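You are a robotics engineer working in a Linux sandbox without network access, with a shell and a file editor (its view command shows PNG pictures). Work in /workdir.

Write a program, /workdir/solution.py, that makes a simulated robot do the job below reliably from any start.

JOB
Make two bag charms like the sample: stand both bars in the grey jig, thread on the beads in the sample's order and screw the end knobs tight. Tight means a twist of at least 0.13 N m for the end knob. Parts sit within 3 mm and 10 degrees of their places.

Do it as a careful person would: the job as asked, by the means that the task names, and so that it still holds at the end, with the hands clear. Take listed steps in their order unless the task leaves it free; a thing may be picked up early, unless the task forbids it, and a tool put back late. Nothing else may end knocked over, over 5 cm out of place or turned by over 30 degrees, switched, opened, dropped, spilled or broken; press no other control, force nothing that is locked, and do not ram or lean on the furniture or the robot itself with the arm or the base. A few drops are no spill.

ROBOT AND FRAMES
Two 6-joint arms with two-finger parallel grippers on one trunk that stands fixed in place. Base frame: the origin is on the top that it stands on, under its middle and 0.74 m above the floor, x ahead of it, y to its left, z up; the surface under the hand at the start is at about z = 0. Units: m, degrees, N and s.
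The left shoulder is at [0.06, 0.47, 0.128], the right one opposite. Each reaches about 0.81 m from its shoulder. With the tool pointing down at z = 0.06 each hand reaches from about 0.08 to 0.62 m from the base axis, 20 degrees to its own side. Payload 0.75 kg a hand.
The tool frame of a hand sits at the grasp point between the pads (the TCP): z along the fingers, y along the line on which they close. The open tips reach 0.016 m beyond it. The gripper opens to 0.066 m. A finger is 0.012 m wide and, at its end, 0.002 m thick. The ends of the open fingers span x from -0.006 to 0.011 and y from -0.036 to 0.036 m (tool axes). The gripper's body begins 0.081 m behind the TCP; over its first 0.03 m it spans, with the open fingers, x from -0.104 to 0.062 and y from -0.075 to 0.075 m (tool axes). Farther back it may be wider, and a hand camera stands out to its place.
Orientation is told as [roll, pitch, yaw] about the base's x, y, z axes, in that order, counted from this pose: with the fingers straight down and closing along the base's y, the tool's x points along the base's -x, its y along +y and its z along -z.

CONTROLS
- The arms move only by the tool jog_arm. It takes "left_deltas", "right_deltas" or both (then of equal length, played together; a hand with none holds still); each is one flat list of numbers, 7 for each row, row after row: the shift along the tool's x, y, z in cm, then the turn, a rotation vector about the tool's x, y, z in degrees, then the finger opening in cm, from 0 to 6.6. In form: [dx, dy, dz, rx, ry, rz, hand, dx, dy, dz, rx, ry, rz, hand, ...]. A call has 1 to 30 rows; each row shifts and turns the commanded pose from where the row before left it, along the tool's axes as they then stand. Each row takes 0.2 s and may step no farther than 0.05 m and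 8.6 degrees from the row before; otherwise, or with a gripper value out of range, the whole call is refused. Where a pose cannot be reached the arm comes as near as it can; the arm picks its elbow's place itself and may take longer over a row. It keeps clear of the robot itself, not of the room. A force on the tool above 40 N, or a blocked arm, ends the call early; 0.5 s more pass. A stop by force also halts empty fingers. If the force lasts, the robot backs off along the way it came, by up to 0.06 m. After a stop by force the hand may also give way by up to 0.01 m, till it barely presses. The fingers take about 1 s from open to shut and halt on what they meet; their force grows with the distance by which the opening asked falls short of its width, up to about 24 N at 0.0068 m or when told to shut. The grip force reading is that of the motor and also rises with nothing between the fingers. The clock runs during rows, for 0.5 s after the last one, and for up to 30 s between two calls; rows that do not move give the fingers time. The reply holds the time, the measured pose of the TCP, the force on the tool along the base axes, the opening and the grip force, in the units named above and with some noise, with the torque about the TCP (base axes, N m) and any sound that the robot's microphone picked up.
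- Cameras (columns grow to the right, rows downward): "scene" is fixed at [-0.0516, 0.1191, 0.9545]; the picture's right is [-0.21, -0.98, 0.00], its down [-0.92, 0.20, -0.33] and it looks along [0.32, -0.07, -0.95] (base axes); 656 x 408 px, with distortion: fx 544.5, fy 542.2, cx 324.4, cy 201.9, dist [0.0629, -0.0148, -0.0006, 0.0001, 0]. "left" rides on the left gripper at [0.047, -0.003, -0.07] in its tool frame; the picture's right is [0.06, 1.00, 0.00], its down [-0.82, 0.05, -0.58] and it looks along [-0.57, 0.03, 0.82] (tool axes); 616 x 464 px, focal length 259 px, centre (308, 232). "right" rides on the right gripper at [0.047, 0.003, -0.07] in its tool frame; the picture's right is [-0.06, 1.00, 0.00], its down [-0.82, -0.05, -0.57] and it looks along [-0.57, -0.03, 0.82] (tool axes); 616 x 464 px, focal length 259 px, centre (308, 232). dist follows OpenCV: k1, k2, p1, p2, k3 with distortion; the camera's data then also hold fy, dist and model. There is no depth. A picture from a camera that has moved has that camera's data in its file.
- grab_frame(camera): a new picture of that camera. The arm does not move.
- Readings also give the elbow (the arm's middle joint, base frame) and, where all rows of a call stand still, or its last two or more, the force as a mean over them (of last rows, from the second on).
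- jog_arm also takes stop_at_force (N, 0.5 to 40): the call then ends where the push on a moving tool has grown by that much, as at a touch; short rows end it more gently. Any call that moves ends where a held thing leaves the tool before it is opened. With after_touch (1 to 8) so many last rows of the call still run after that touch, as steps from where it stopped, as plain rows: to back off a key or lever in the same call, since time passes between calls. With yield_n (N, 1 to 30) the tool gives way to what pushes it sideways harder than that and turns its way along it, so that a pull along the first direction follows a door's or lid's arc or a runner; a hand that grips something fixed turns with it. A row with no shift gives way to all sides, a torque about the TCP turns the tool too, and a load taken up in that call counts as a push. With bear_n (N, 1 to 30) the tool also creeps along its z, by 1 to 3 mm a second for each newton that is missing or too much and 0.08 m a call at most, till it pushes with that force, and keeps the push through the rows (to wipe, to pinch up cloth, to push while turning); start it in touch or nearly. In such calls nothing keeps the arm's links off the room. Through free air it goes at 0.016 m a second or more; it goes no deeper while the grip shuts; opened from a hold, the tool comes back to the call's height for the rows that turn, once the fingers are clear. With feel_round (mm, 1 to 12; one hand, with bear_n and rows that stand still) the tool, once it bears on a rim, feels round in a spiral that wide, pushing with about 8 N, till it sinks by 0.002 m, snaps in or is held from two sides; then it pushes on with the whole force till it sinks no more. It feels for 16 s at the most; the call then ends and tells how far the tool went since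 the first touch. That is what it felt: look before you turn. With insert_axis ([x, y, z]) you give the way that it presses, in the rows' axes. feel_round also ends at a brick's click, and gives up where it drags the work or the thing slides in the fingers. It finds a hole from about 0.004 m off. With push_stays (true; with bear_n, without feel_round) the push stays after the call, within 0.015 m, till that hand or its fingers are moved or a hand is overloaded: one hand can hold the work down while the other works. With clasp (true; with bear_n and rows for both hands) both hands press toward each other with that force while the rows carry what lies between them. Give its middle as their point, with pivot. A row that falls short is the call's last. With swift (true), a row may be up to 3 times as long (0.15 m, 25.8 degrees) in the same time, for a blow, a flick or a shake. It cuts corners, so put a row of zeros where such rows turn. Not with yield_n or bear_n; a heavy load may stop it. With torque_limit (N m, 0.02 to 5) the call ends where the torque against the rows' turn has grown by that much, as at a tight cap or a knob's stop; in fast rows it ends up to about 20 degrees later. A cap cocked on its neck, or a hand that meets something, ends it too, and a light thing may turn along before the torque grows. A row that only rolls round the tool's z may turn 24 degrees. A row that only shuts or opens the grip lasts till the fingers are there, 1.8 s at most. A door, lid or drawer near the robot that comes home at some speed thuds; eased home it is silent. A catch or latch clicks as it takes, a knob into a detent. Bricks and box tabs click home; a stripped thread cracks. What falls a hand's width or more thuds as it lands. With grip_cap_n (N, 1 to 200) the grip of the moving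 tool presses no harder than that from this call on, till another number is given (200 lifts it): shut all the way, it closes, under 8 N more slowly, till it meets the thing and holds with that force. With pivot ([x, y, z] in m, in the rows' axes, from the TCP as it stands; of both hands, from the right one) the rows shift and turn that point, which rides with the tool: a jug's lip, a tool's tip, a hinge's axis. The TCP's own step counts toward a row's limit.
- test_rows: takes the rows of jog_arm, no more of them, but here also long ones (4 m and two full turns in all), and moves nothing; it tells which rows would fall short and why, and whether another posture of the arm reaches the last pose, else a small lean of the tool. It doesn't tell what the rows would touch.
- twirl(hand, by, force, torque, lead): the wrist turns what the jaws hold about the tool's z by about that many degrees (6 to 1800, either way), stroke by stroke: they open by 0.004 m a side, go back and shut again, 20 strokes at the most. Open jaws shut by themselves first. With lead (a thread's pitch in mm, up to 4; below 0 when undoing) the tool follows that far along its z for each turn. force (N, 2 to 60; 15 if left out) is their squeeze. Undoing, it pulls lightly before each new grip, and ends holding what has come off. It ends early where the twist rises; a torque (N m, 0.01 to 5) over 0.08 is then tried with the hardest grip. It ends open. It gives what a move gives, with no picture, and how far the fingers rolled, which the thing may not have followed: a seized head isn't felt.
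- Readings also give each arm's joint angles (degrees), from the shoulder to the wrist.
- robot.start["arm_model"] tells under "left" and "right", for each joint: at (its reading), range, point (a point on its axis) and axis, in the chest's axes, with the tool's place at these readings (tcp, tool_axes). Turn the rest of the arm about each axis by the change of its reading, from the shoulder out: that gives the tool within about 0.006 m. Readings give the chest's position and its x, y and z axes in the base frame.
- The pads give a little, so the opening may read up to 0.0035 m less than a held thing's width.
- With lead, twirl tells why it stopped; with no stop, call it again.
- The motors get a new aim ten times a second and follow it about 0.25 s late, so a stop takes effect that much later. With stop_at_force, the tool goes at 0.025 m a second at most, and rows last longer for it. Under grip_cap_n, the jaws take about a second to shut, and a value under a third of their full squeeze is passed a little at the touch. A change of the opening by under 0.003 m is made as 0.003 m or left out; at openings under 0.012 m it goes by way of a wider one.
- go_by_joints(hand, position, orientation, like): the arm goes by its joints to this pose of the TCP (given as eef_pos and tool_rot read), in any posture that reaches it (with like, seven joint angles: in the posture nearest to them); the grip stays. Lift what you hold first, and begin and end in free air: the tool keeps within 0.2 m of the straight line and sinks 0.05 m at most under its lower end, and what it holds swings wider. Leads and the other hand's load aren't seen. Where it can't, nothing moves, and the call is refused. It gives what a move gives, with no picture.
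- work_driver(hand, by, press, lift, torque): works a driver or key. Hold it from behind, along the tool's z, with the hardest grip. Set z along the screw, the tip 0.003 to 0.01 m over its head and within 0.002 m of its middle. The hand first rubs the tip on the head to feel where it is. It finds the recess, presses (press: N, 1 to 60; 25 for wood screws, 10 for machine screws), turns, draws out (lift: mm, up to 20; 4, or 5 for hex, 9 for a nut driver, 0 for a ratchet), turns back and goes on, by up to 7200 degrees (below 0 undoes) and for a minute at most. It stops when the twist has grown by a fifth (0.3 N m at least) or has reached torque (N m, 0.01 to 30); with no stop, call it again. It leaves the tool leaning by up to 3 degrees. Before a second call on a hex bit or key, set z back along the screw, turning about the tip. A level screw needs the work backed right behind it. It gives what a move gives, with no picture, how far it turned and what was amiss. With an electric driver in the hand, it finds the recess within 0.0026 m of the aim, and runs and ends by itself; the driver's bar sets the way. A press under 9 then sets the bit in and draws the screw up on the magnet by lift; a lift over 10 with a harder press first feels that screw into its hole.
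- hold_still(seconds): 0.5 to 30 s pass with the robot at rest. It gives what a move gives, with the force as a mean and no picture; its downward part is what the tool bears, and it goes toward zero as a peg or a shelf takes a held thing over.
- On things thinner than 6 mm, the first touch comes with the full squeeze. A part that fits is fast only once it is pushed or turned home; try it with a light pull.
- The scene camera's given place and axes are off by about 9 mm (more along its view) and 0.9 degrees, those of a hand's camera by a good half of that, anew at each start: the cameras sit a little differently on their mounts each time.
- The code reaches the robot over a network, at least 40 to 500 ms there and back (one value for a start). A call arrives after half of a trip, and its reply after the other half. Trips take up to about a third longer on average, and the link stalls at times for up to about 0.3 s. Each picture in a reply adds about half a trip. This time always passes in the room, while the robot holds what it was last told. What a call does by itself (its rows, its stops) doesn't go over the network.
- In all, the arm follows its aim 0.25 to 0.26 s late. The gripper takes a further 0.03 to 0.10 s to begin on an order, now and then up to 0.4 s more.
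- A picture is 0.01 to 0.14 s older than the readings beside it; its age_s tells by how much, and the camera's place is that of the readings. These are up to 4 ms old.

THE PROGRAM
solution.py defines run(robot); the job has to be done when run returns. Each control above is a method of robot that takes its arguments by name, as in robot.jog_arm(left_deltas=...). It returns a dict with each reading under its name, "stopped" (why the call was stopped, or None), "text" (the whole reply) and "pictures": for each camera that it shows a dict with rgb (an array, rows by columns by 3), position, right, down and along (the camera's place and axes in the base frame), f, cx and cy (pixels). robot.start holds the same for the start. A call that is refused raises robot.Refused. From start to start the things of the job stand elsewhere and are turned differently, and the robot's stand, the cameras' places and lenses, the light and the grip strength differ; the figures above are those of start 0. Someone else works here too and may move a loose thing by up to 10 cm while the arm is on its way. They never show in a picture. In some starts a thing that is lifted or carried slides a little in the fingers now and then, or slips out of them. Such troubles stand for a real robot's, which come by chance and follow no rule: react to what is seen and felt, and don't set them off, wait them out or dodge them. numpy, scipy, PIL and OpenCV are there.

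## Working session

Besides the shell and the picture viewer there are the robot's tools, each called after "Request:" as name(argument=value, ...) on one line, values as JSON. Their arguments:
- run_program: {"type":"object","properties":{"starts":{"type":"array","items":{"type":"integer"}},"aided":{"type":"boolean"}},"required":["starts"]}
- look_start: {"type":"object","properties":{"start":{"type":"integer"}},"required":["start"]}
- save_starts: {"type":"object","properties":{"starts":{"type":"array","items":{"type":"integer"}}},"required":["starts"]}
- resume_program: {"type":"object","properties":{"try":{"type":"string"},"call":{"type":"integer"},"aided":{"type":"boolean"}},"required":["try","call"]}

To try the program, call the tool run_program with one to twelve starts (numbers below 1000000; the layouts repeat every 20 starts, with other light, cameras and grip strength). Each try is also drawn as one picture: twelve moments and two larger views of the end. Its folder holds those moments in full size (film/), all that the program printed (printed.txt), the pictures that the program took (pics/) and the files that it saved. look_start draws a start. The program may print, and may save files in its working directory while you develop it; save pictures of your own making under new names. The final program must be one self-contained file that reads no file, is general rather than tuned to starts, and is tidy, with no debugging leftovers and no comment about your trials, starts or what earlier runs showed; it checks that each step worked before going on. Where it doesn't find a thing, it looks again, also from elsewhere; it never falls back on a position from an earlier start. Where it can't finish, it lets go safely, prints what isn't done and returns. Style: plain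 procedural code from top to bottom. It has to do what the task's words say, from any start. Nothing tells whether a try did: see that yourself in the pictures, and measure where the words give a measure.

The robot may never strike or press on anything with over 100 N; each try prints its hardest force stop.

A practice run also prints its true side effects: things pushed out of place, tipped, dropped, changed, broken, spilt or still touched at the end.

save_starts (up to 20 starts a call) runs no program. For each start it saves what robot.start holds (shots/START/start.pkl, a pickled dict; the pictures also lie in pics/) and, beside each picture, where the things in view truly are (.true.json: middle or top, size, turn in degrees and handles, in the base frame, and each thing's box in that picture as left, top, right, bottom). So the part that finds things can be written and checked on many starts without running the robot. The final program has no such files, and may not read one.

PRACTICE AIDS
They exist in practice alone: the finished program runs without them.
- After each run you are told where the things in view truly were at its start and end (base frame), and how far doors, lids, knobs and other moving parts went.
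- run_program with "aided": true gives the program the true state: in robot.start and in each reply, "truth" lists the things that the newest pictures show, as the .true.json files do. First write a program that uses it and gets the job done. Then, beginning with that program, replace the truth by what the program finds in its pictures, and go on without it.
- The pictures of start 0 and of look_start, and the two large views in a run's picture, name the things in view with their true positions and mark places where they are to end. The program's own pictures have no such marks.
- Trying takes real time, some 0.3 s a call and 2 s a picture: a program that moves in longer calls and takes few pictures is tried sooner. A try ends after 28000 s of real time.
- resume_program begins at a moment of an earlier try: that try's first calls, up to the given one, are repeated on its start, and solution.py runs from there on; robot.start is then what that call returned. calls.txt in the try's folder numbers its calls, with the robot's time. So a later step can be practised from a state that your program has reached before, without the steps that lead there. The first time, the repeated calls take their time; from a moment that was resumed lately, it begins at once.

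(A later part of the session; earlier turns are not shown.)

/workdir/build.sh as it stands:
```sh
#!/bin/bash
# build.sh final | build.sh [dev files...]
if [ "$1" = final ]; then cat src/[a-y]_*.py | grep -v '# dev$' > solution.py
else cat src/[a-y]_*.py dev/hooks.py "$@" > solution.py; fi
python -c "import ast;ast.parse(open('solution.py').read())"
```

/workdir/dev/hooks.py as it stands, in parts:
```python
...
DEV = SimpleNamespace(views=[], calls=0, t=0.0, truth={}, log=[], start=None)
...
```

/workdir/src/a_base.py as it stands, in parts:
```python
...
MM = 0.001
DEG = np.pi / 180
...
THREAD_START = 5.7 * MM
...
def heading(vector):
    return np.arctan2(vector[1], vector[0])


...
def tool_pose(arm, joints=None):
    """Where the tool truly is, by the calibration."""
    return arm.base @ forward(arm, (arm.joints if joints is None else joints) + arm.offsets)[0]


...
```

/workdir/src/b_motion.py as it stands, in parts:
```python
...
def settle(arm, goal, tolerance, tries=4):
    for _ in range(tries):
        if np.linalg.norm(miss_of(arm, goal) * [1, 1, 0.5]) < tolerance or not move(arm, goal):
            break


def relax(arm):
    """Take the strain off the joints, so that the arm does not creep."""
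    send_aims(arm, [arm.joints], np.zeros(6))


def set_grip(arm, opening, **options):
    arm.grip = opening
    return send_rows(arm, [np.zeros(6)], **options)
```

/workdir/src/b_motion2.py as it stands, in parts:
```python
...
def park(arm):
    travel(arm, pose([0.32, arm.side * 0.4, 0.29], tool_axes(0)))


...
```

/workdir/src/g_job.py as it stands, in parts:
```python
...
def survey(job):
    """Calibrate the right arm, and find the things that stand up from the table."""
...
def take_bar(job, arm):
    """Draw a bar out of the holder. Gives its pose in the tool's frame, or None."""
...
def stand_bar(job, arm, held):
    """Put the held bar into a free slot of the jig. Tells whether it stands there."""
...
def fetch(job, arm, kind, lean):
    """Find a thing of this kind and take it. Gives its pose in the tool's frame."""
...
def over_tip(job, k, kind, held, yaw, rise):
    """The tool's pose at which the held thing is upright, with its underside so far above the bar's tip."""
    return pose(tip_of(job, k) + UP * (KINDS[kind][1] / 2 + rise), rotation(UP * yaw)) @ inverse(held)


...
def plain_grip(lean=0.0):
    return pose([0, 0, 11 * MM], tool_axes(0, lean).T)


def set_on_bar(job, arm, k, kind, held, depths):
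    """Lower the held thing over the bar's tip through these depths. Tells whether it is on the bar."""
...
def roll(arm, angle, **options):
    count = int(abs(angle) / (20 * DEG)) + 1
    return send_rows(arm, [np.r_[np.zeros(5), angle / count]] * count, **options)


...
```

```bash
cd /workdir; tail -32 runs/014_start0/printed.txt | cut -c1-220; echo; tail -12 runs/013_start0/printed.txt | cut -c1-260; cat dev/e2.py | head -30
```

```text
bear t542 [251.1 -53.2  85.2] roll -99.5 F [4.1, 7.6, 10.3] Tz 0.03 w 0.0052 24.4  right joints allow a turn about the tool's z of: [270.0, -70.0] 
turn t544 [251.8 -53.6  84.9] roll -50.1 F [0.0, -2.2, 4.6] Tz -0.01 w 0.0052 24.3  right joints allow a turn about the tool's z of: [220.0, -120.0] jig [217, -44, 12] y161.0 t0 knob [250, -54, 106] y9.0 t1
turn t546 [252.1 -53.7  84.7] roll 0.0 F [2.1, 7.4, 9.4] Tz 0.0 w 0.0052 23.8  right joints allow a turn about the tool's z of: [170.0, -170.0] jig [217, -44, 12] y161.0 t0 knob [249, -54, 106] y-41.0 t1
turn t548 [252.7 -54.2  84.5] roll 50.1 F [-0.3, -2.2, 5.4] Tz 0.04 w 0.0049 24.0  right joints allow a turn about the tool's z of: [120.0, -220.0] jig [217, -44, 12] y161.0 t0 knob [249, -54, 106] y-91.0 t1
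turn t550 [252.9 -54.5  84.3] roll 100.0 F [0.9, -0.4, 5.6] Tz 0.02 w 0.0049 23.8  right joints allow a turn about the tool's z of: [70.0, -270.0] jig [217, -44, 12] y161.0 t0 knob [249, -53, 105] y-141.0 t1
shut t556 [250.5 -54.6  80.2] roll -99.4 F [1.0, 1.8, 4.5] Tz 0.03 w 0.0026 24.4  right joints allow a turn about the tool's z of: [270.0, -70.0] 
bear t558 [250.5 -54.6  80.2] roll -99.4 F [2.0, 6.1, 11.8] Tz -0.01 w 0.0026 24.2  right joints allow a turn about the tool's z of: [270.0, -70.0] 
turn t560 [251.2 -54.   80. ] roll -50.1 F [-0.6, -0.4, 6.1] Tz 0.07 w 0.0026 24.1  right joints allow a turn about the tool's z of: [220.0, -120.0] jig [217, -44, 12] y161.0 t0 knob [249, -54, 105] y171.0 t1
turn t562 [252.6 -54.1  80. ] roll -0.2 F [1.1, 1.8, 5.9] Tz 0.02 w 0.0026 23.7  right joints allow a turn about the tool's z of: [170.0, -170.0] jig [217, -44, 12] y161.0 t0 knob [250, -55, 105] y122.0 t1
turn t564 [253.4 -55.1  79.9] roll 49.7 F [-1.5, -5.4, 3.9] Tz 0.07 w 0.0026 24.2  right joints allow a turn about the tool's z of: [120.0, -220.0] jig [217, -44, 12] y161.0 t0 knob [250, -55, 105] y73.0 t0
turn t566 [253.9 -56.4  79.9] roll 99.6 F [-0.5, -2.7, 6.7] Tz 0.1 w 0.0026 24.4  right joints allow a turn about the tool's z of: [70.0, -270.0] jig [217, -44, 12] y161.0 t0 knob [251, -55, 105] y23.0 t1
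shut t573 [250.5 -54.8  79.9] roll -99.6 F [-1.6, -4.8, 4.8] Tz -0.01 w 0.0026 23.7  right joints allow a turn about the tool's z of: [270.0, -70.0] 
bear t574 [250.5 -54.8  79.9] roll -99.6 F [0.1, 0.7, 9.2] Tz -0.03 w 0.0026 24.2  right joints allow a turn about the tool's z of: [270.0, -70.0] 
turn t576 [251.8 -54.5  79.8] roll -50.5 F [-1.7, -6.9, 6.6] Tz 0.11 w 0.0026 24.3  right joints allow a turn about the tool's z of: [220.0, -120.0] jig [217, -44, 12] y161.0 t0 knob [250, -55, 105] y-25.0 t0
turn t578 [252.7 -54.5  79.9] roll -0.5 F [-1.6, -7.6, 5.1] Tz 0.08 w 0.0029 24.0  right joints allow a turn about the tool's z of: [170.0, -170.0] jig [217, -44, 12] y161.0 t0 knob [250, -55, 105] y-75.0 t0
turn t580 [253.7 -55.   79.8] roll 49.1 F [0.5, -0.9, 7.2] Tz 0.12 w 0.0029 24.1  right joints allow a turn about the tool's z of: [120.0, -220.0] jig [217, -44, 12] y161.0 t0 knob [251, -55, 105] y-124.0 t1
turn t582 [254.4 -56.7  79.6] roll 98.7 F [1.4, -1.6, 11.4] Tz 0.22 w 0.0029 23.9  right joints allow a turn about the tool's z of: [70.0, -270.0] jig [217, -44, 12] y161.0 t0 knob [251, -56, 105] y-174.0 t1
shut t589 [250.6 -55.2  75.7] roll -99.7 F [-2.5, -7.0, 0.6] Tz -0.02 w 0.0161 24.1  right joints allow a turn about the tool's z of: [270.0, -70.0] 
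bear t590 [250.8 -54.8  75.6] roll -99.7 F [-2.7, -4.6, 8.4] Tz -0.02 w 0.0161 24.1  right joints allow a turn about the tool's z of: [270.0, -70.0] 
more t591 [251.4 -53.7  75.7] roll -96.0 F [-2.4, -6.4, 8.2] Tz 0.06 w 0.0159 23.9  right joints allow a turn about the tool's z of: [270.0, -80.0] 
more t592 [251.5 -53.7  75.7] roll -92.0 F [1.0, 1.4, 11.0] Tz 0.03 w 0.0159 23.9  right joints allow a turn about the tool's z of: [260.0, -80.0] 
more t593 [251.7 -53.4  75.7] roll -88.3 F [0.8, 4.2, 12.7] Tz 0.0 w 0.0159 24.1  right joints allow a turn about the tool's z of: [260.0, -80.0] jig [217, -44, 12] y161.0 t0 knob [251, -53, 105] y-173.0 t2
more t595 [251.7 -53.5  75.7] roll -84.0 F [1.5, 2.4, 12.1] Tz 0.0 w 0.0159 23.9  right joints allow a turn about the tool's z of: [250.0, -90.0] 
more t596 [251.8 -53.3  75.7] roll -79.8 F [1.7, 4.0, 13.1] Tz 0.06 w 0.0159 24.3  right joints allow a turn about the tool's z of: [250.0, -90.0] 
more t597 [251.8 -53.3  75.7] roll -76.1 F [-1.3, -1.9, 8.8] Tz 0.0 w 0.0159 24.4  right joints allow a turn about the tool's z of: [250.0, -100.0] jig [217, -44, 12] y161.0 t0 knob [251, -54, 105] y-173.0 t1
more t599 [251.8 -53.4  75.7] roll -71.9 F [0.5, -1.4, 8.7] Tz 0.0 w 0.0159 23.9  right joints allow a turn about the tool's z of: [240.0, -100.0] 
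more t600 [251.8 -53.4  75.7] roll -68.0 F [-3.8, -7.0, 7.3] Tz 0.01 w 0.0159 24.1  right joints allow a turn about the tool's z of: [240.0, -100.0] 
more t601 [251.9 -53.3  75.7] roll -63.9 F [-2.5, -6.7, 7.7] Tz -0.03 w 0.0159 24.3  right joints allow a turn about the tool's z of: [230.0, -110.0] jig [217, -44, 12] y161.0 t0 knob [251, -54, 105] y-174.0 t1
more t603 [251.9 -53.2  75.8] roll -59.9 F [-1.9, -7.9, 6.7] Tz 0.02 w 0.0159 24.2  right joints allow a turn about the tool's z of: [230.0, -110.0] 
more t604 [251.9 -53.3  75.8] roll -55.9 F [-2.3, -6.5, 6.2] Tz 0.02 w 0.0159 23.8  right joints allow a turn about the tool's z of: [230.0, -120.0] 
more t605 [251.9 -53.   75.9] roll -51.9 F [-2.2, -6.4, 7.3] Tz 0.01 w 0.0159 23.8  right joints allow a turn about the tool's z of: [220.0, -120.0] jig [217, -44, 12] y161.0 t0 knob [250, -55, 105] y-174.0 t1
open t607 [251.8 -53.2  76.1] roll -51.9 F [-2.6, -6.1, -1.7] Tz 0.02 w 0.0239 0.0  right joints allow a turn about the tool's z of: [220.0, -120.0] jig [217, -44, 12] y161.0 t0 knob [250, -55, 105] y-174.0 t0

[385 512s v128]   held 0.65 w 13.8 [-0.2   0.   11.17] [ 1.33 -0.65 -0.07]
[388 521s v129]   jig 0.61 n121 [ 0.26 -1.25  0.39  0.08 -0.01  0.04]
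[388 521s v129]   held 0.80 w 13.8 [ 1.13 -0.65 11.1 ] [ 0.27 -0.12 -0.3 ]
[390 523s v129]  knob 6 miss out/side/up [ 1.91 -0.39  0.14] rot [ 0.2 -0.2  0.4] Fz -1.7 w 13.8
[391 524s v129]  knob 3 miss out/side/up [1.15 0.83 0.58] rot [-0.1 -0.1 -0.2] Fz 1.2 w 13.8
[392 525s v129]  knob 1 miss out/side/up [ 1.35 -0.37  0.96] rot [ 0.2 -0.2  0.3] Fz 1.8 w 13.8
[393 526s v129]  knob -1 miss out/side/up [ 1.03 -0.35  2.76] rot [ 0.2 -0.2 -0.1] Fz 0.3 w 13.8
   [call 395 stopped: the grip shut on nothing]
[395 551s v130] TWIRL fingers rolled: 150.0 | strokes: 2 | stopped: the grip shut on nothing
[395 551s v130]  after miss out/side/up [-1.21 -0.48 -3.06] rot [ 0.1 -0.8 69.4] Fz -1.6 w 0.0
[396 551s v131]   jig 0.68 n79 [-1.01 -0.22 -0.87  0.02  0.07 -0.06]
[400 559s v132] end
def rep(arm, goal, tag):
    t = tool_pose(arm); d = goal[:3,:3].T @ miss_of(arm, goal)
    say(tag, 'miss(tool xyz)', d / MM, 'rot', difference(goal, t)[3:] / DEG, 'F', arm.force, 'w %.1f' % (arm.width / MM), 'lead', arm.lead / DEG)
def run(robot):
    robot = Proxy(robot); room = {}
    left, right = make_arm(robot, 'left', room), make_arm(robot, 'right', room); arm = right
    park(left)
    jig, views = calibrate(right); show_cal(right)
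    holder = search(arm, find_holder, np.array([0.25, -0.17]), 'holder')
    foot = search(arm, find_sample, np.array([0.42, -0.05]), 'sample')
    room['sample'] = np.vstack([block_points(foot, SAMPLE_SIZE), block_points(foot, PLATE_SIZE, (PLATE_PLACE, 0))])
    arm.room_floor = 0.11
    def order(frame):
        out = heading(frame[:3, 3] - arm.points[1])
        return frame if abs(wrap(heading(frame[:3, 0]) - out)) < 90 * DEG else frame @ flat_pose(0, 0, np.pi)
    holder, jig = order(holder), order(jig)
    for k in range(2):
        arm.grip = 24 * MM
        def grasp(z): return pose(apply(holder, [HOLDER_PLACES[k], 0, z]), tool_axes(heading(holder[:3, 0])))
        travel(arm, grasp(0.115)); rep(arm, grasp(0.115), 'hover')
        fit = fit_block(look(arm), HOLDER_SIZE, holder, np.array([4*MM]*2+[1*MM]+[0.3*DEG]*2+[5*DEG]), (8, 5, 3, 2)); say('holder', fit.score, difference(holder, fit.pose) * ([1000]*3+[57.3]*3)); holder = fit.pose
        for z in (0.07, 0.04, 0.027):
            move(arm, grasp(z)); rep(arm, grasp(z), 'down')
        settle(arm, grasp(0.027), 1 * MM); rep(arm, grasp(0.027), 'settled'); relax(arm); rep(arm, grasp(0.027), 'relaxed')
        look(arm); set_grip(arm, 0); rep(arm, grasp(0.027), 'shut'); look(arm)
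        held = inverse(tool_pose(arm)) @ holder @ pose([HOLDER_PLACES[k], 0, 0]); held[1, 3] = 0
        for z in (0.033, 0.04, 0.06, 0.135):
            move(arm, grasp(z), step=20 * MM); rep(arm, grasp(z), 'up')
        look(arm)
        def put(z): return jig @ pose([SLOT_PLACES[1 - k], 0, z]) @ inverse(held)
```

```bash
cd /workdir; cat > dev/e4.py <<'E'

def run(robot):
    def show(tag, r, pic=False):
        s = ''
        if pic:
            T = robot.grab_frame(camera='right').get('truth') or []
            s = ' '.join('%s y%s t%s' % ([round(c * 1000) for c in t['centre']], t['yaw'], t['tilt']) for t in T if ('knob' in t['name'] and t['centre'][2] > 0.05) or 'jig' in t['name'])
        tz = np.mean([r['right_torque'][2]] + [robot.hold_still(seconds=0.5)['right_torque'][2] for _ in range(3)])
        print('%s' % (tag), np.array(r['right_eef_pos']) * 1000, 'roll', r['right_joint angles'][6], 'Tz %.2f %.3f' % (r['right_torque'][2], tz), 'w', r['right_grip_width'], r['stopped'] or '', s)
        return r
    def rows(deg, n, w, **kw): return robot.jog_arm(right_deltas=[0, 0, 0, 0, 0, deg, w] * n, **kw)
    r = robot.jog_arm(right_deltas=[0, 0, 0.8, 0, 0, 0, 2.6])
    while r['right_eef_pos'][2] > 0.1165: r = robot.jog_arm(right_deltas=[0, 0, 0.1, 0, 0, 0, 2.6])
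    r = show('0', rows(0, 1, 0), True)
    r = show('50', rows(10, 5, 0), True)
    for k in range(14):
        r = show('%d' % (60 + 10 * k), rows(5, 2, 0), True)
        if r['stopped']: break
    r = rows(0, 1, 2.4); show('open', r, True)
E
./build.sh dev/e4.py
```

```text
(no output)
```

Request:
resume_program(try="015_start3", call=508, aided=true)

```text
start 3: the program ran to its end; ended at 631 s after 89 calls; force stops 0; side effects: none; picture: runs/017_start3/film.png
truly, at the start (base frame, m): beading jig middle [0.248, -0.03, 0.012], turned -56.0 degrees; charm bar middle [0.226, -0.153, 0.055], turned -96.0 degrees; teal bead middle [0.279, 0.228, 0.011], turned 88.0 degrees; white bead middle [0.277, 0.142, 0.009], turned 88.0 degrees; pink bead middle [0.187, 0.23, 0.012], turned 88.0 degrees; yellow bead middle [0.185, 0.144, 0.009], turned 88.0 degrees; blue bead middle [0.186, 0.187, 0.011], turned 88.0 degrees; charm bar middle [0.221, -0.203, 0.055], turned -96.0 degrees; teal bead middle [0.234, 0.272, 0.011], turned 88.0 degrees; white bead middle [0.232, 0.186, 0.009], turned 88.0 degrees; pink bead middle [0.231, 0.143, 0.012], turned 88.0 degrees; yellow bead middle [0.188, 0.273, 0.009], turned 88.0 degrees; blue bead middle [0.278, 0.185, 0.011], turned 88.0 degrees; end knob middle [0.368, -0.206, 0.008], turned 91.0 degrees; end knob middle [0.255, -0.311, 0.008], turned -125.0 degrees; sample charm middle [0.477, -0.057, 0.075], turned -87.0 degrees
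truly, at the end (base frame, m): beading jig middle [0.248, -0.03, 0.012], turned -56.0 degrees; charm bar middle [0.228, -0.001, 0.057], turned -56.0 degrees; teal bead middle [0.267, -0.058, 0.04], turned 105.0 degrees; white bead middle [0.267, -0.059, 0.052], turned 76.0 degrees; pink bead middle [0.228, -0.001, 0.065], turned 106.0 degrees; yellow bead middle [0.267, -0.058, 0.078], turned 73.0 degrees; blue bead middle [0.229, -0.001, 0.089], turned 83.0 degrees; charm bar middle [0.267, -0.059, 0.057], turned -58.0 degrees; teal bead middle [0.229, -0.001, 0.04], turned 115.0 degrees; white bead middle [0.228, -0.001, 0.052], turned 84.0 degrees; pink bead middle [0.267, -0.058, 0.065], turned 50.0 degrees; yellow bead middle [0.229, -0.001, 0.078], turned 75.0 degrees; blue bead middle [0.267, -0.059, 0.089], turned 36.0 degrees; end knob middle [0.267, -0.059, 0.104], turned 59.0 degrees; end knob middle [0.255, -0.311, 0.008], turned -125.0 degrees; bar holder middle [0.222, -0.179, 0.011], turned -96.0 degrees
0 [267.7 -55.4 115.1] roll -99.7 Tz 0.04 0.010 w 0.0138  [248, -30, 12] y-56.0 t0 [268, -58, 104] y-174.0 t1
50 [268.1 -55.7 115. ] roll -50.4 Tz 0.02 0.030 w 0.0138  [248, -30, 12] y-56.0 t0 [268, -58, 104] y137.0 t0
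60 [268.1 -55.8 114.9] roll -40.4 Tz 0.06 0.050 w 0.0138  [248, -30, 12] y-56.0 t0 [268, -58, 104] y127.0 t0
70 [268.2 -55.7 114.9] roll -30.5 Tz 0.09 0.080 w 0.0138  [248, -30, 12] y-56.0 t0 [268, -58, 104] y117.0 t0
80 [268.1 -55.7 114.9] roll -20.8 Tz 0.11 0.083 w 0.0138  [248, -30, 12] y-56.0 t0 [267, -58, 104] y107.0 t0
90 [268.3 -55.4 114.8] roll -10.8 Tz 0.15 0.107 w 0.0138  [248, -30, 12] y-56.0 t0 [268, -58, 104] y98.0 t0
100 [268.1 -55.3 114.8] roll -0.5 Tz 0.03 0.037 w 0.0135  [248, -30, 12] y-56.0 t0 [267, -58, 104] y93.0 t0
110 [268.1 -56.  114.8] roll 9.1 Tz 0.13 0.070 w 0.0138  [248, -30, 12] y-56.0 t0 [267, -59, 104] y89.0 t0
120 [268.3 -56.  114.8] roll 19.2 Tz 0.10 0.075 w 0.0138  [248, -30, 12] y-56.0 t0 [267, -58, 104] y85.0 t0
130 [268.6 -55.5 114.7] roll 29.2 Tz 0.10 0.115 w 0.0138  [248, -30, 12] y-56.0 t0 [267, -58, 104] y83.0 t1
140 [268.1 -56.4 114.7] roll 39.4 Tz 0.12 0.080 w 0.0138  [248, -30, 12] y-56.0 t0 [267, -59, 104] y82.0 t0
150 [268.6 -55.6 114.5] roll 49.1 Tz 0.18 0.135 w 0.0138  [248, -30, 12] y-56.0 t0 [267, -58, 104] y80.0 t1
160 [268.5 -56.3 114.5] roll 59.1 Tz 0.12 0.065 w 0.0138  [248, -30, 12] y-56.0 t0 [267, -58, 104] y78.0 t0
170 [269.  -55.9 114.3] roll 69.2 Tz 0.16 0.138 w 0.0138  [248, -30, 12] y-56.0 t0 [267, -58, 104] y76.0 t1
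180 [268.7 -56.2 114.1] roll 79.6 Tz 0.07 0.045 w 0.0138  [248, -30, 12] y-56.0 t0 [267, -58, 104] y69.0 t0
190 [268.4 -56.8 114.1] roll 89.6 Tz 0.05 0.023 w 0.0138  [248, -30, 12] y-56.0 t0 [267, -58, 104] y59.0 t0
open [268.2 -57.  114.3] roll 89.7 Tz 0.01 0.015 w 0.0238  [248, -30, 12] y-56.0 t0 [267, -59, 104] y59.0 t0
```

```bash
cd /workdir; cat > dev/e4.py <<'E'

def run(robot):
    def odd(r): 
        return ' '.join(l for l in r['text'].split('\n') if not l.startswith(('left_', 'right_', 'chest', 'time_s', 'right joints', 'truth')))[:100]
    def show(tag, r, pic=False):
        s = ''
        if pic:
            T = robot.grab_frame(camera='right').get('truth') or []
            s = ' '.join('%s y%s t%s' % ([round(c * 1000) for c in t['centre']], t['yaw'], t['tilt']) for t in T if ('knob' in t['name'] and t['centre'][2] > 0.05))
        print('%s' % (tag), 'roll', r['right_joint angles'][6], 'Tz %.2f' % (r['right_torque'][2]), 'w', r['right_grip_width'], r['stopped'] or '', s, odd(r))
        return r
    def rows(deg, n, w, **kw): return robot.jog_arm(right_deltas=[0, 0, 0, 0, 0, deg, w] * n, **kw)
    r = robot.jog_arm(right_deltas=[0, 0, 0.8, 0, 0, 0, 2.6])
    while r['right_eef_pos'][2] > 0.1165: r = robot.jog_arm(right_deltas=[0, 0, 0.1, 0, 0, 0, 2.6])
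    r = show('0', rows(0, 1, 0), True)
    print(sorted(r))
    r = show('50', rows(10, 5, 0), True)
    for k in range(21):
        r = show('%d' % (60 + 10 * k), rows(5, 2, 0), True)
        if r['stopped']: break
    r = rows(0, 1, 2.4); show('open', r, True)
E
./build.sh dev/e4.py
```

```text
(no output)
```

Request:
resume_program(try="015_start3", call=508, aided=true)

```text
start 3: the program ran to its end; ended at 584 s after 52 calls; force stops 0; side effects: none; picture: runs/018_start3/film.png
truly, at the start (base frame, m): beading jig middle [0.248, -0.03, 0.012], turned -56.0 degrees; charm bar middle [0.226, -0.153, 0.055], turned -96.0 degrees; teal bead middle [0.279, 0.228, 0.011], turned 88.0 degrees; white bead middle [0.277, 0.142, 0.009], turned 88.0 degrees; pink bead middle [0.187, 0.23, 0.012], turned 88.0 degrees; yellow bead middle [0.185, 0.144, 0.009], turned 88.0 degrees; blue bead middle [0.186, 0.187, 0.011], turned 88.0 degrees; charm bar middle [0.221, -0.203, 0.055], turned -96.0 degrees; teal bead middle [0.234, 0.272, 0.011], turned 88.0 degrees; white bead middle [0.232, 0.186, 0.009], turned 88.0 degrees; pink bead middle [0.231, 0.143, 0.012], turned 88.0 degrees; yellow bead middle [0.188, 0.273, 0.009], turned 88.0 degrees; blue bead middle [0.278, 0.185, 0.011], turned 88.0 degrees; end knob middle [0.368, -0.206, 0.008], turned 91.0 degrees; end knob middle [0.255, -0.311, 0.008], turned -125.0 degrees; sample charm middle [0.477, -0.057, 0.075], turned -87.0 degrees
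truly, at the end (base frame, m): beading jig middle [0.248, -0.03, 0.012], turned -56.0 degrees; charm bar middle [0.228, -0.001, 0.057], turned -56.0 degrees; teal bead middle [0.267, -0.058, 0.04], turned 105.0 degrees; white bead middle [0.267, -0.059, 0.052], turned 73.0 degrees; pink bead middle [0.228, -0.001, 0.065], turned 106.0 degrees; yellow bead middle [0.267, -0.058, 0.078], turned 66.0 degrees; blue bead middle [0.229, -0.001, 0.089], turned 83.0 degrees; charm bar middle [0.267, -0.059, 0.057], turned -58.0 degrees; teal bead middle [0.229, -0.001, 0.04], turned 115.0 degrees; white bead middle [0.228, -0.001, 0.052], turned 84.0 degrees; pink bead middle [0.268, -0.058, 0.065], turned 45.0 degrees; yellow bead middle [0.229, -0.001, 0.078], turned 75.0 degrees; blue bead middle [0.268, -0.059, 0.089], turned 30.0 degrees; end knob middle [0.267, -0.059, 0.104], turned -35.0 degrees; end knob middle [0.255, -0.311, 0.008], turned -125.0 degrees; bar holder middle [0.222, -0.179, 0.011], turned -96.0 degrees
0 roll -99.7 Tz 0.04 w 0.0138  [268, -58, 104] y-174.0 t1 
['chest axes', 'chest position', 'left_eef_pos', 'left_elbow', 'left_force', 'left_grip_force', 'left_grip_width', 'left_joint angles', 'left_mean force', 'left_tool_rot', 'left_torque', 'pictures', "right joints allow a turn about the tool's z of", 'right_eef_pos', 'right_elbow', 'right_force', 'right_grip_force', 'right_grip_width', 'right_joint angles', 'right_mean force', 'right_tool_rot', 'right_torque', 'stopped', 'text', 'time_s', 'truth']
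50 roll -50.4 Tz 0.07 w 0.0138  [268, -58, 104] y137.0 t0 
60 roll -40.4 Tz 0.07 w 0.0138  [268, -58, 104] y127.0 t0 
70 roll -30.6 Tz 0.10 w 0.0138  [268, -58, 104] y117.0 t0 
80 roll -20.7 Tz 0.08 w 0.0138  [267, -59, 104] y107.0 t0 
90 roll -10.8 Tz 0.13 w 0.0138  [267, -58, 104] y98.0 t0 
100 roll -1.1 Tz 0.16 w 0.0135  [267, -58, 104] y93.0 t0 
110 roll 9.0 Tz 0.18 w 0.0138  [267, -59, 104] y87.0 t0 
120 roll 19.4 Tz 0.05 w 0.0138  [267, -59, 104] y84.0 t0 
130 roll 29.3 Tz 0.11 w 0.0138  [268, -58, 104] y75.0 t0 
140 roll 39.2 Tz 0.07 w 0.0138  [268, -59, 104] y74.0 t0 
150 roll 49.6 Tz 0.09 w 0.0138  [268, -59, 104] y66.0 t0 
160 roll 59.3 Tz 0.06 w 0.0138  [267, -58, 104] y61.0 t0 
170 roll 69.7 Tz 0.03 w 0.0138  [268, -58, 104] y51.0 t0 
180 roll 79.2 Tz 0.05 w 0.0138  [268, -58, 104] y43.0 t0 
190 roll 89.5 Tz 0.04 w 0.0138  [268, -58, 104] y33.0 t0 
200 roll 99.5 Tz 0.03 w 0.0138  [268, -58, 104] y23.0 t0 
210 roll 109.6 Tz 0.04 w 0.0138  [268, -58, 104] y14.0 t1 
220 roll 119.7 Tz 0.01 w 0.0138  [268, -58, 104] y4.0 t1 
230 roll 129.5 Tz 0.06 w 0.0138  [268, -58, 104] y-6.0 t1 
240 roll 139.5 Tz 0.13 w 0.0138  [268, -58, 104] y-16.0 t1 
250 roll 149.7 Tz 0.11 w 0.0138  [268, -58, 104] y-26.0 t1 
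260 roll 159.6 Tz 0.06 w 0.0138  [268, -58, 104] y-36.0 t1 
open roll 159.7 Tz 0.02 w 0.0238  [267, -59, 104] y-35.0 t0
```

```bash
cd /workdir; cat > dev/e4.py <<'E'

def run(robot):
    def odd(r): 
        return ' | '.join(l for l in r['text'].split('\n') if not l.startswith(('left_', 'right_', 'chest', 'time_s', 'right joints', 'truth')))[:200]
    def show(tag, r, pic=False):
        s = ''
        if pic:
            g = robot.grab_frame(camera='right'); T = g.get('truth') or []
            s = ' '.join('%s y%s t%s' % ([round(c * 1000) for c in t['centre']], t['yaw'], t['tilt']) for t in T if ('knob' in t['name'] and t['centre'][2] > 0.05))
        print('%s' % (tag), 't', r['time_s'], 'z', r['right_eef_pos'][2], 'roll', r['right_joint angles'][6], 'Tz %.2f' % (r['right_torque'][2]), 'w', r['right_grip_width'], r['stopped'] or '', s, odd(r))
        return r
    def rows(deg, n, w, **kw): return robot.jog_arm(right_deltas=[0, 0, 0, 0, 0, deg, w] * n, **kw)
    r = robot.jog_arm(right_deltas=[0, 0, 0.8, 0, 0, 0, 2.6])
    while r['right_eef_pos'][2] > 0.1175: r = robot.jog_arm(right_deltas=[0, 0, 0.1, 0, 0, 0, 2.6])
    r = show('0', rows(0, 1, 0), True)
    for k in range(3):
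        r = show('twirl', robot.twirl(hand='right', by=200, torque=0.16, lead=0.7), True)
E
./build.sh dev/e4.py
```

```text
(no output)
```

Request:
resume_program(try="015_start3", call=508, aided=true)

```text
start 3: the program ran to its end; ended at 626 s after 10 calls; force stops 0; side effects: none; picture: runs/019_start3/film.png
truly, at the start (base frame, m): beading jig middle [0.248, -0.03, 0.012], turned -56.0 degrees; charm bar middle [0.226, -0.153, 0.055], turned -96.0 degrees; teal bead middle [0.279, 0.228, 0.011], turned 88.0 degrees; white bead middle [0.277, 0.142, 0.009], turned 88.0 degrees; pink bead middle [0.187, 0.23, 0.012], turned 88.0 degrees; yellow bead middle [0.185, 0.144, 0.009], turned 88.0 degrees; blue bead middle [0.186, 0.187, 0.011], turned 88.0 degrees; charm bar middle [0.221, -0.203, 0.055], turned -96.0 degrees; teal bead middle [0.234, 0.272, 0.011], turned 88.0 degrees; white bead middle [0.232, 0.186, 0.009], turned 88.0 degrees; pink bead middle [0.231, 0.143, 0.012], turned 88.0 degrees; yellow bead middle [0.188, 0.273, 0.009], turned 88.0 degrees; blue bead middle [0.278, 0.185, 0.011], turned 88.0 degrees; end knob middle [0.368, -0.206, 0.008], turned 91.0 degrees; end knob middle [0.255, -0.311, 0.008], turned -125.0 degrees; sample charm middle [0.477, -0.057, 0.075], turned -87.0 degrees
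truly, at the end (base frame, m): beading jig middle [0.248, -0.03, 0.012], turned -56.0 degrees; charm bar middle [0.228, -0.001, 0.057], turned -56.0 degrees; teal bead middle [0.267, -0.059, 0.04], turned 110.0 degrees; white bead middle [0.267, -0.059, 0.052], turned 83.0 degrees; pink bead middle [0.228, -0.001, 0.065], turned 106.0 degrees; yellow bead middle [0.267, -0.058, 0.078], turned 83.0 degrees; blue bead middle [0.229, -0.001, 0.089], turned 83.0 degrees; charm bar middle [0.268, -0.059, 0.057], turned -56.0 degrees; teal bead middle [0.229, -0.001, 0.04], turned 115.0 degrees; white bead middle [0.228, -0.001, 0.052], turned 84.0 degrees; pink bead middle [0.267, -0.058, 0.065], turned 58.0 degrees; yellow bead middle [0.229, -0.001, 0.078], turned 75.0 degrees; blue bead middle [0.267, -0.059, 0.089], turned 47.0 degrees; end knob middle [0.268, -0.059, 0.104], turned 90.0 degrees; end knob middle [0.255, -0.311, 0.008], turned -125.0 degrees; bar holder middle [0.222, -0.179, 0.011], turned -96.0 degrees
0 t 555.5 z 0.1163 roll -99.7 Tz -0.01 w 0.0138  [268, -58, 104] y-174.0 t0 
twirl t 587.0 z 0.1172 roll 110.0 Tz 0.02 w 0.0648  [268, -59, 104] y96.0 t0 fingers rolled: 200.0 | strokes: 3
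twirl t 611.0 z 0.1174 roll 61.8 Tz -0.01 w 0.023 the twist at the wrist rose to the torque asked for [267, -59, 104] y88.0 t0 fingers rolled: 56.0 | strokes: 2 | stopped: the twist at the wrist rose to the torque asked for
twirl t 625.5 z 0.118 roll 74.9 Tz 0.02 w 0.024 it turns too hard, or the strokes slip, at about 0.09 N m [268, -59, 104] y90.0 t0 fingers rolled: 41.0 | strokes: 2 | stopped: it turns too hard, or the strokes slip, at about 0.09 N m
```

```bash
cd /workdir; cat > dev/e4.py <<'E'

def run(robot):
    known = set(robot.start)
    def odd(r): 
        return ' | '.join(l for l in r['text'].split('\n') if l.split(':')[0] not in known and not l.startswith(('right joints', 'truth', 'left_mean', 'right_mean')))[:200]
    def show(tag, r, pic=False):
        s = ''
        if pic:
            g = robot.grab_frame(camera='right'); T = g.get('truth') or []
            s = ' '.join('%s y%s t%s' % ([round(c * 1000) for c in t['centre']], t['yaw'], t['tilt']) for t in T if ('knob' in t['name'] and t['centre'][2] > 0.05) or (t['name'] == 'charm bar' and t['centre'][0] > 0.25)) + odd(g)
        print('%s' % (tag), 'roll', r['right_joint angles'][6], 'Tz %.2f' % (r['right_torque'][2]), 'w', r['right_grip_width'], r['stopped'] or '', s, odd(r))
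        return r
    def rows(deg, n, w, **kw): return robot.jog_arm(right_deltas=[0, 0, 0, 0, 0, deg, w] * n, **kw)
    r = robot.jog_arm(right_deltas=[0, 0, 0.8, 0, 0, 0, 2.6])
    while r['right_eef_pos'][2] > 0.1165: r = robot.jog_arm(right_deltas=[0, 0, 0.1, 0, 0, 0, 2.6])
    r = show('0', rows(0, 1, 0), True)
    r = show('90', rows(10, 9, 0), True)
    for k in range(8):
        r = show('%d' % (110 + 20 * k), rows(5, 4, 0), True)
        if r['stopped']: break
    for s in range(2):
        rows(0, 1, 2.4); rows(-20, 12, 2.4); rows(0, 1, 0)
        for k in range(4): r = show('again', rows(10, 6, 0), True)
    for k in range(3): r = show('pull', robot.jog_arm(right_deltas=[0, 0, -0.8, 0, 0, 0, 0]), True)
    r = robot.jog_arm(right_deltas=[0, 0, -3, 0, 0, 0, 0] * 3)
    r = rows(0, 1, 4); show('open', r, True); show('still', robot.hold_still(seconds=1))
E
./build.sh dev/e4.py
```

```text
(no output)
```

Request:
resume_program(try="015_start3", call=508, aided=true)

```text
start 3: the program ran to its end; ended at 604 s after 56 calls; force stops 0; side effects: none; picture: runs/020_start3/film.png
truly, at the start (base frame, m): beading jig middle [0.248, -0.03, 0.012], turned -56.0 degrees; charm bar middle [0.226, -0.153, 0.055], turned -96.0 degrees; teal bead middle [0.279, 0.228, 0.011], turned 88.0 degrees; white bead middle [0.277, 0.142, 0.009], turned 88.0 degrees; pink bead middle [0.187, 0.23, 0.012], turned 88.0 degrees; yellow bead middle [0.185, 0.144, 0.009], turned 88.0 degrees; blue bead middle [0.186, 0.187, 0.011], turned 88.0 degrees; charm bar middle [0.221, -0.203, 0.055], turned -96.0 degrees; teal bead middle [0.234, 0.272, 0.011], turned 88.0 degrees; white bead middle [0.232, 0.186, 0.009], turned 88.0 degrees; pink bead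 middle [0.231, 0.143, 0.012], turned 88.0 degrees; yellow bead middle [0.188, 0.273, 0.009], turned 88.0 degrees; blue bead middle [0.278, 0.185, 0.011], turned 88.0 degrees; end knob middle [0.368, -0.206, 0.008], turned 91.0 degrees; end knob middle [0.255, -0.311, 0.008], turned -125.0 degrees; sample charm middle [0.477, -0.057, 0.075], turned -87.0 degrees
truly, at the end (base frame, m): beading jig middle [0.248, -0.03, 0.012], turned -56.0 degrees; charm bar middle [0.228, -0.001, 0.057], turned -56.0 degrees; teal bead middle [0.263, -0.058, 0.056], turned 104.0 degrees; white bead middle [0.263, -0.059, 0.068], turned 66.0 degrees; pink bead middle [0.228, -0.001, 0.065], turned 106.0 degrees; yellow bead middle [0.263, -0.058, 0.094], turned 49.0 degrees; blue bead middle [0.229, -0.001, 0.089], turned 83.0 degrees; charm bar middle [0.263, -0.059, 0.073], turned -59.0 degrees; teal bead middle [0.229, -0.001, 0.04], turned 115.0 degrees; white bead middle [0.228, -0.001, 0.052], turned 84.0 degrees; pink bead middle [0.264, -0.058, 0.081], turned 33.0 degrees; yellow bead middle [0.229, -0.001, 0.078], turned 75.0 degrees; blue bead middle [0.263, -0.059, 0.105], turned 10.0 degrees; end knob middle [0.263, -0.059, 0.12], turned -173.0 degrees; end knob middle [0.255, -0.311, 0.008], turned -125.0 degrees; bar holder middle [0.222, -0.179, 0.011], turned -96.0 degrees
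0 roll -99.7 Tz 0.04 w 0.0138  [268, -58, 57] y-58.0 t1 [268, -58, 104] y-174.0 t1taken 
90 roll -11.3 Tz 0.19 w 0.0138  [267, -59, 57] y-60.0 t0 [267, -58, 104] y99.0 t0taken 
110 roll 8.9 Tz 0.17 w 0.0138  [267, -59, 57] y-60.0 t0 [267, -59, 104] y89.0 t0taken 
130 roll 29.1 Tz 0.12 w 0.0138  [267, -59, 57] y-60.0 t0 [267, -58, 104] y85.0 t0taken 
150 roll 49.7 Tz 0.09 w 0.0135  [267, -59, 57] y-59.0 t0 [267, -59, 104] y77.0 t0taken 
170 roll 69.5 Tz 0.04 w 0.0135  [267, -59, 57] y-59.0 t0 [268, -59, 104] y58.0 t0taken 
190 roll 89.5 Tz 0.06 w 0.0138  [268, -59, 57] y-59.0 t0 [268, -58, 104] y39.0 t0taken 
210 roll 109.9 Tz 0.02 w 0.0138  [268, -58, 57] y-59.0 t0 [268, -58, 104] y19.0 t0taken 
230 roll 129.8 Tz 0.04 w 0.0138  [268, -58, 57] y-59.0 t1 [268, -58, 104] y0.0 t0taken 
250 roll 149.7 Tz 0.01 w 0.0138  [268, -58, 57] y-59.0 t1 [268, -58, 104] y-20.0 t1taken 
again roll -30.6 Tz 0.04 w 0.014  [267, -59, 57] y-59.0 t0 [267, -59, 103] y-75.0 t0taken 
again roll 29.4 Tz 0.09 w 0.014  [267, -59, 57] y-59.0 t0 [267, -59, 103] y-134.0 t0taken 
again roll 89.0 Tz 0.13 w 0.0138  [267, -59, 57] y-60.0 t0 [268, -59, 103] y-175.0 t0taken 
again roll 149.7 Tz 0.05 w 0.0 stopped in row 6 (right hand): the held thing left the tool; the commanded pose is now the measured one [267, -64, 57] y-55.0 t8 [267, -70, 104] y-170.0 t7taken stopped in row 6 (right hand): the held thing left the tool; the commanded pose is now the measured one
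again roll -31.5 Tz 0.15 w 0.014  [267, -60, 57] y-60.0 t2 [266, -62, 103] y-175.0 t2taken 
again roll 29.0 Tz 0.12 w 0.0138  [267, -59, 57] y-60.0 t1 [266, -60, 103] y-174.0 t1taken 
again roll 88.6 Tz 0.13 w 0.0138  [267, -58, 57] y-60.0 t2 [266, -57, 103] y-175.0 t2taken 
again roll 148.7 Tz 0.14 w 0.014  [266, -58, 57] y-60.0 t3 [265, -56, 103] y-175.0 t3taken 
pull roll 149.1 Tz 0.07 w 0.014  [266, -59, 58] y-59.0 t2 [265, -58, 104] y-174.0 t2taken 
pull roll 149.2 Tz 0.07 w 0.014  [266, -59, 64] y-59.0 t2 [265, -58, 110] y-174.0 t2taken 
pull roll 149.5 Tz 0.00 w 0.014  [266, -58, 71] y-60.0 t2 [265, -57, 117] y-174.0 t2taken 
open roll 149.6 Tz -0.01 w 0.04  [263, -59, 120] y-173.0 t0taken 
still roll 149.6 Tz 0.03 w 0.04
```

```bash
cd /workdir; grep -c . runs/014_start0/printed.txt; grep "^turn" runs/014_start0/printed.txt | sed 's/right joints.*\] jig/ jig/' | awk '{print $1,$2,"roll",$8,$7,"Tz",$13,$14, $(NF-4),$(NF-3),$(NF-2),$(NF-1)}' | head -40; cat > dev/e5.py <<'E'

def odd(r):
    return ' | '.join(l for l in r['text'].split('\n') if not l.startswith(('left_', 'right_', 'chest', 'time_s', 'right joints', 'truth', 'taken')))[:100]
def knob_truth(arm):
    T = arm.robot.grab_frame(camera='right').get('truth') or []
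    return ' '.join('z%d y%d t%s' % (round(t['centre'][2] * 1000), t['yaw'], t['tilt']) for t in T if 'knob' in t['name'] and t['centre'][2] > 0.05)
def make_charms(job):
    park(job.left)
    survey(job)
    held = take_bar(job, job.right)
    stand_bar(job, job.right, held)
    k = 0 if job.charms[0].standing else 1
    arm = job.right
    held = fetch(job, arm, "knob", 0.0)
    set_on_bar(job, arm, k, "knob", held, np.array([-1, 2, 5, 8.5]) * MM)
    total = 100 * DEG - arm.joints[5]
    roll(arm, total)
    for stroke in range(14):
        relax(arm)
        set_grip(arm, 26 * MM)
        roll(arm, -100 * DEG - arm.joints[5])
        depth = THREAD_START + min(stroke * 0.4, 4) * MM + 3 * MM
        def goal():
            return over_tip(job, k, "knob", plain_grip(), heading(tool_pose(arm)[:3, 1]) - np.pi / 2, -depth)
        settle(arm, goal(), 0.8 * MM)
        set_grip(arm, 0)
        line = 'S%d c%d %d %s: ' % (stroke, DEV.calls, total / DEG, knob_truth(arm))
        start = arm.joints[5]
        n = 10 if stroke > 8 else 2
        for part in range(n):
            reply = roll(arm, 200 * DEG / n)
            line += '%.1f/%.2f%s ' % ((start - arm.joints[5]) / DEG + 200 / n * (part + 1), reply['right_torque'][2], odd(reply))
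            if reply['stopped']: break
        total += 200 * DEG
        print(line)
    print(knob_truth(arm))
    set_grip(arm, 30 * MM)
E
./build.sh dev/e5.py
```

```text
67
turn t455 roll F 49.7 Tz 0.08 w [249, -54, 108] y18.0
turn t457 roll F 99.9 Tz 0.0 w [249, -52, 108] y-32.0
turn t466 roll -49.9 roll Tz Tz -0.02 [250, -54, 108] y-81.0
turn t468 roll F -0.3 Tz 0.01 w [249, -55, 108] y-131.0
turn t470 roll F 49.8 Tz 0.03 w [249, -54, 107] y179.0
turn t473 roll F 100.1 Tz 0.0 w [249, -52, 107] y129.0
turn t482 roll F -50.1 Tz -0.02 w [251, -55, 107] y81.0
turn t484 roll F -0.1 Tz 0.02 w [249, -55, 107] y32.0
turn t486 roll 49.8 roll Tz Tz -0.02 [248, -53, 107] y-17.0
turn t488 roll F 100.2 Tz 0.0 w [249, -52, 107] y-67.0
turn t497 roll F -50.0 Tz 0.01 w [250, -55, 107] y-117.0
turn t500 roll F 0.1 Tz -0.03 w [248, -55, 107] y-167.0
turn t502 roll 50.0 roll Tz Tz -0.03 [247, -53, 107] y143.0
turn t504 roll F 100.0 Tz -0.02 w [247, -51, 107] y92.0
turn t513 roll F -49.9 Tz -0.03 w [250, -55, 107] y43.0
turn t515 roll F 0.0 Tz 0.01 w [248, -55, 106] y-7.0
turn t517 roll 50.0 roll Tz Tz -0.01 [247, -54, 106] y-57.0
turn t519 roll F 100.0 Tz -0.01 w [247, -51, 106] y-107.0
turn t529 roll -50.0 roll Tz Tz 0.0 [250, -54, 106] y-155.0
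turn t531 roll F 0.0 Tz 0.05 w [249, -54, 106] y156.0
turn t533 roll F 49.9 Tz 0.02 w [247, -54, 106] y106.0
turn t535 roll F 99.9 Tz 0.05 w [247, -52, 106] y56.0
turn t544 roll F -50.1 Tz -0.01 w [250, -54, 106] y9.0
turn t546 roll F 0.0 Tz 0.0 w [249, -54, 106] y-41.0
turn t548 roll F 50.1 Tz 0.04 w [249, -54, 106] y-91.0
turn t550 roll F 100.0 Tz 0.02 w [249, -53, 105] y-141.0
turn t560 roll -50.1 roll Tz Tz 0.07 [249, -54, 105] y171.0
turn t562 roll -0.2 roll Tz Tz 0.02 [250, -55, 105] y122.0
turn t564 roll F 49.7 Tz 0.07 w [250, -55, 105] y73.0
turn t566 roll F 99.6 Tz 0.1 w [251, -55, 105] y23.0
turn t576 roll F -50.5 Tz 0.11 w [250, -55, 105] y-25.0
turn t578 roll F -0.5 Tz 0.08 w [250, -55, 105] y-75.0
turn t580 roll F 49.1 Tz 0.12 w [251, -55, 105] y-124.0
turn t582 roll F 98.7 Tz 0.22 w [251, -56, 105] y-174.0
```

Request:
run_program(starts=[3], aided=true)

```text
start 3: the program ran to its end; ended at 299 s after 268 calls; force stops 0; side effects: none; picture: runs/021_start3/film.png
truly, at the start (base frame, m): beading jig middle [0.248, -0.03, 0.012], turned -56.0 degrees; charm bar middle [0.226, -0.153, 0.055], turned -96.0 degrees; teal bead middle [0.279, 0.228, 0.011], turned 88.0 degrees; white bead middle [0.277, 0.142, 0.009], turned 88.0 degrees; pink bead middle [0.187, 0.23, 0.012], turned 88.0 degrees; yellow bead middle [0.185, 0.144, 0.009], turned 88.0 degrees; blue bead middle [0.186, 0.187, 0.011], turned 88.0 degrees; charm bar middle [0.221, -0.203, 0.055], turned -96.0 degrees; teal bead middle [0.234, 0.272, 0.011], turned 88.0 degrees; white bead middle [0.232, 0.186, 0.009], turned 88.0 degrees; pink bead middle [0.231, 0.143, 0.012], turned 88.0 degrees; yellow bead middle [0.188, 0.273, 0.009], turned 88.0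 degrees; blue bead middle [0.278, 0.185, 0.011], turned 88.0 degrees; end knob middle [0.368, -0.206, 0.008], turned 91.0 degrees; end knob middle [0.255, -0.311, 0.008], turned -125.0 degrees; sample charm middle [0.477, -0.057, 0.075], turned -87.0 degrees
truly, at the end (base frame, m): beading jig middle [0.248, -0.03, 0.012], turned -56.0 degrees; charm bar middle [0.228, -0.001, 0.057], turned -58.0 degrees; teal bead middle [0.279, 0.228, 0.011], turned 88.0 degrees; white bead middle [0.277, 0.142, 0.009], turned 88.0 degrees; pink bead middle [0.187, 0.23, 0.012], turned 88.0 degrees; yellow bead middle [0.185, 0.144, 0.009], turned 88.0 degrees; blue bead middle [0.186, 0.187, 0.011], turned 88.0 degrees; charm bar middle [0.22, -0.206, 0.055], turned -96.0 degrees; teal bead middle [0.234, 0.272, 0.011], turned 88.0 degrees; white bead middle [0.232, 0.186, 0.009], turned 88.0 degrees; pink bead middle [0.231, 0.143, 0.012], turned 88.0 degrees; yellow bead middle [0.188, 0.273, 0.009], turned 88.0 degrees; blue bead middle [0.278, 0.185, 0.011], turned 88.0 degrees; end knob middle [0.228, -0.001, 0.104], turned 20.0 degrees; end knob middle [0.255, -0.311, 0.008], turned -125.0 degrees; bar holder middle [0.223, -0.181, 0.011], turned -96.0 degrees
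s v24]    knob fit 0.80 c1.00 s0.75 [ 0.25  0.35 -1.12] true [368, -206, 8] tilt 0
[71 88s v24]  grasp miss out/side/up [-0.08 -0.43  0.15] rot [ 0.1 -0.   0.2] Fz 3.2 w 27.5
[72 88s v25]    knob fit 0.85 c1.00 s0.74 [-0.06  0.05 -0.38] true [368, -206, 8] tilt 0
[75 90s v26]   held 0.72 c1.00 s0.75 w 13.8 [-0.09  0.   11.09] [ 0.11  0.85  1.65 -0.84] true-tool [ 4. -4. -8.] tilt 0
[75 90s v26]   chose cost 0.00 room 100 {'yaw': 71, 'lean': 0}
[77 93s v27]   jig 0.89 n101 [ 0.41  0.02  0.   -0.01 -0.05  0.05]
[77 93s v27]   held 0.93 c0.90 s0.79 w 13.8 [-0.09  0.   11.09] [ 0.08  0.91  1.7  -1.3 ] true-tool [ 6. -3. -9.] tilt 1
[77 93s v27]   bar shows True
[79 95s v27]  over miss out/side/up [-0.43 -0.56  0.88] rot [0.2 0.  0.2] Fz 1.8 w 13.8
[80 96s v27]  on -1 miss out/side/up [-0.42  0.15  1.69] rot [-0.  -0.1 -0.4] Fz 2.2 w 13.8
[81 96s v27]  on 2 miss out/side/up [-0.11  0.54 -0.11] rot [-0.1 -0.3  0.4] Fz 3.6 w 13.8
[82 97s v27]  on 5 miss out/side/up [-0.45  0.19  0.99] rot [-0.  0.  0.] Fz 0.3 w 13.8
[83 98s v27]  on 8 miss out/side/up [-0.33  0.11  3.89] rot [-0.  -0.1  0. ] Fz 5.4 w 13.8
[84 98s v28]   held 0.88 c0.89 s0.77 w 13.8 [-0.09  0.   11.09] [ 0.04  0.87  1.82 -1.02] true-tool [ 6. -4. -8.] tilt 0
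S0 c93 98 z109 y23 t1: 0.4/0.00 0.5/0.00 
S1 c104 298 z108 y-178 t1: 0.7/0.02 0.6/0.03 
S2 c115 498 z107 y-16 t1: 0.6/0.00 0.4/0.02 
S3 c125 698 z107 y146 t0: 0.6/0.01 0.8/0.03 
S4 c132 898 z107 y-53 t0: 0.6/0.03 0.5/0.00 
S5 c143 1098 z106 y110 t0: 0.6/-0.01 0.3/0.04 
S6 c154 1298 z106 y-89 t1: 0.4/0.01 0.2/0.05 
S7 c165 1498 z106 y74 t1: 0.7/0.03 0.5/0.03 
S8 c176 1698 z105 y-125 t1: 0.3/0.04 0.1/0.00 
S9 c183 1898 z105 y36 t0: 0.5/0.01 0.4/0.02 0.4/0.05 0.5/0.05 0.3/0.02 0.3/0.05 0.4/0.03 0.5/0.03 0.4/0.03 0.3/0.06 
S10 c201 2098 z104 y-163 t1: 0.1/-0.01 0.2/-0.02 -0.1/-0.02 0.3/-0.03 0.5/0.04 0.2/0.03 -0.0/0.07 0.7/0.08 1.1/0.16 1.0/0.12 
S11 c217 2298 z104 y20 t1: 1.0/0.11 1.0/0.11 1.2/0.16 0.8/0.15 1.1/0.12 0.8/0.14 0.8/0.14 0.7/0.12 0.7/0.13 0.5/0.05 
   [call 247 stopped: stopped in row 2 (right hand): the held thing left the tool; the commanded pose is now the measured one]
S12 c236 2498 z104 y22 t0: 1.2/0.12 1.5/0.15 1.6/0.14 1.3/0.13 1.3/0.19 1.2/0.14 1.3/0.13 1.2/0.11 0.7/0.08 0.4/0.02stopped in row 2 (right hand): the held thing left the tool; the commanded pose is now the measured  
S13 c255 2698 z104 y22 t1: 1.3/0.15 1.2/0.12 1.2/0.11 1.2/0.14 1.2/0.21 0.9/0.08 1.1/0.13 1.1/0.12 1.0/0.13 1.1/0.18 
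z104 y18 t1
[268 299s v28] end
```

```bash
cd /workdir; cat > dev/e4.py <<'E'

def run(robot):
    known = set(robot.start)
    def odd(r): 
        return ' | '.join(l for l in r['text'].split('\n') if l.split(':')[0] not in known and not l.startswith(('right joints', 'truth', 'left_mean', 'right_mean')))[:200]
    cmd = [0.0]
    def show(r, pic=True):
        s = ''
        if pic:
            g = robot.grab_frame(camera='right'); T = g.get('truth') or []
            s = ' '.join('z%d y%d' % (round(t['centre'][2] * 1000), t['yaw']) for t in T if ('knob' in t['name'] and t['centre'][2] > 0.05) or (t['name'] == 'charm bar' and t['centre'][1] > -0.1))
        print('%d lag %.1f' % (cmd[0], cmd[0] - r['right_joint angles'][6] + r0), 'Tz %.2f' % (r['right_torque'][2]), 'w', r['right_grip_width'], r['stopped'] or '', s, odd(r))
        return r
    def rows(deg, n, w, **kw):
        cmd[0] += deg * n
        return robot.jog_arm(right_deltas=[0, 0, 0, 0, 0, deg, w] * n, **kw)
    r = robot.jog_arm(right_deltas=[0, 0, 0, 0, 0, 0, 2.6])
    r = robot.jog_arm(right_deltas=[0, 0, 2.9, 0, 0, 0, 2.6])
    print(r['right_eef_pos']); r0 = r['right_joint angles'][6]
    r = show(rows(0, 1, 0))
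    r = show(rows(10, 4, 0)); r = show(rows(10, 4, 0)); r = show(rows(10, 2, 0))
    for k in range(17):
        r = show(rows(5, 2, 0))
        if r['stopped']: break
    rows(0, 1, 2.6); rows(-20, 13, 2.6); rows(0, 1, 0)
    for k in range(6): r = show(rows(10, 4, 0))
    rows(0, 1, 2.6); rows(-20, 12, 2.6); rows(0, 1, 0)
    for k in range(6): r = show(rows(10, 4, 0))
    r = robot.jog_arm(right_deltas=[0, 0, -3, 0, 0, 0, 0] * 7)
    r = robot.jog_arm(right_deltas=[0, 3, 0, 0, 0, 0, 0] * 3)
    r = rows(0, 1, 4); show(r, False); show(robot.hold_still(seconds=1), False)
E
./build.sh dev/e4.py
```

```text
(no output)
```

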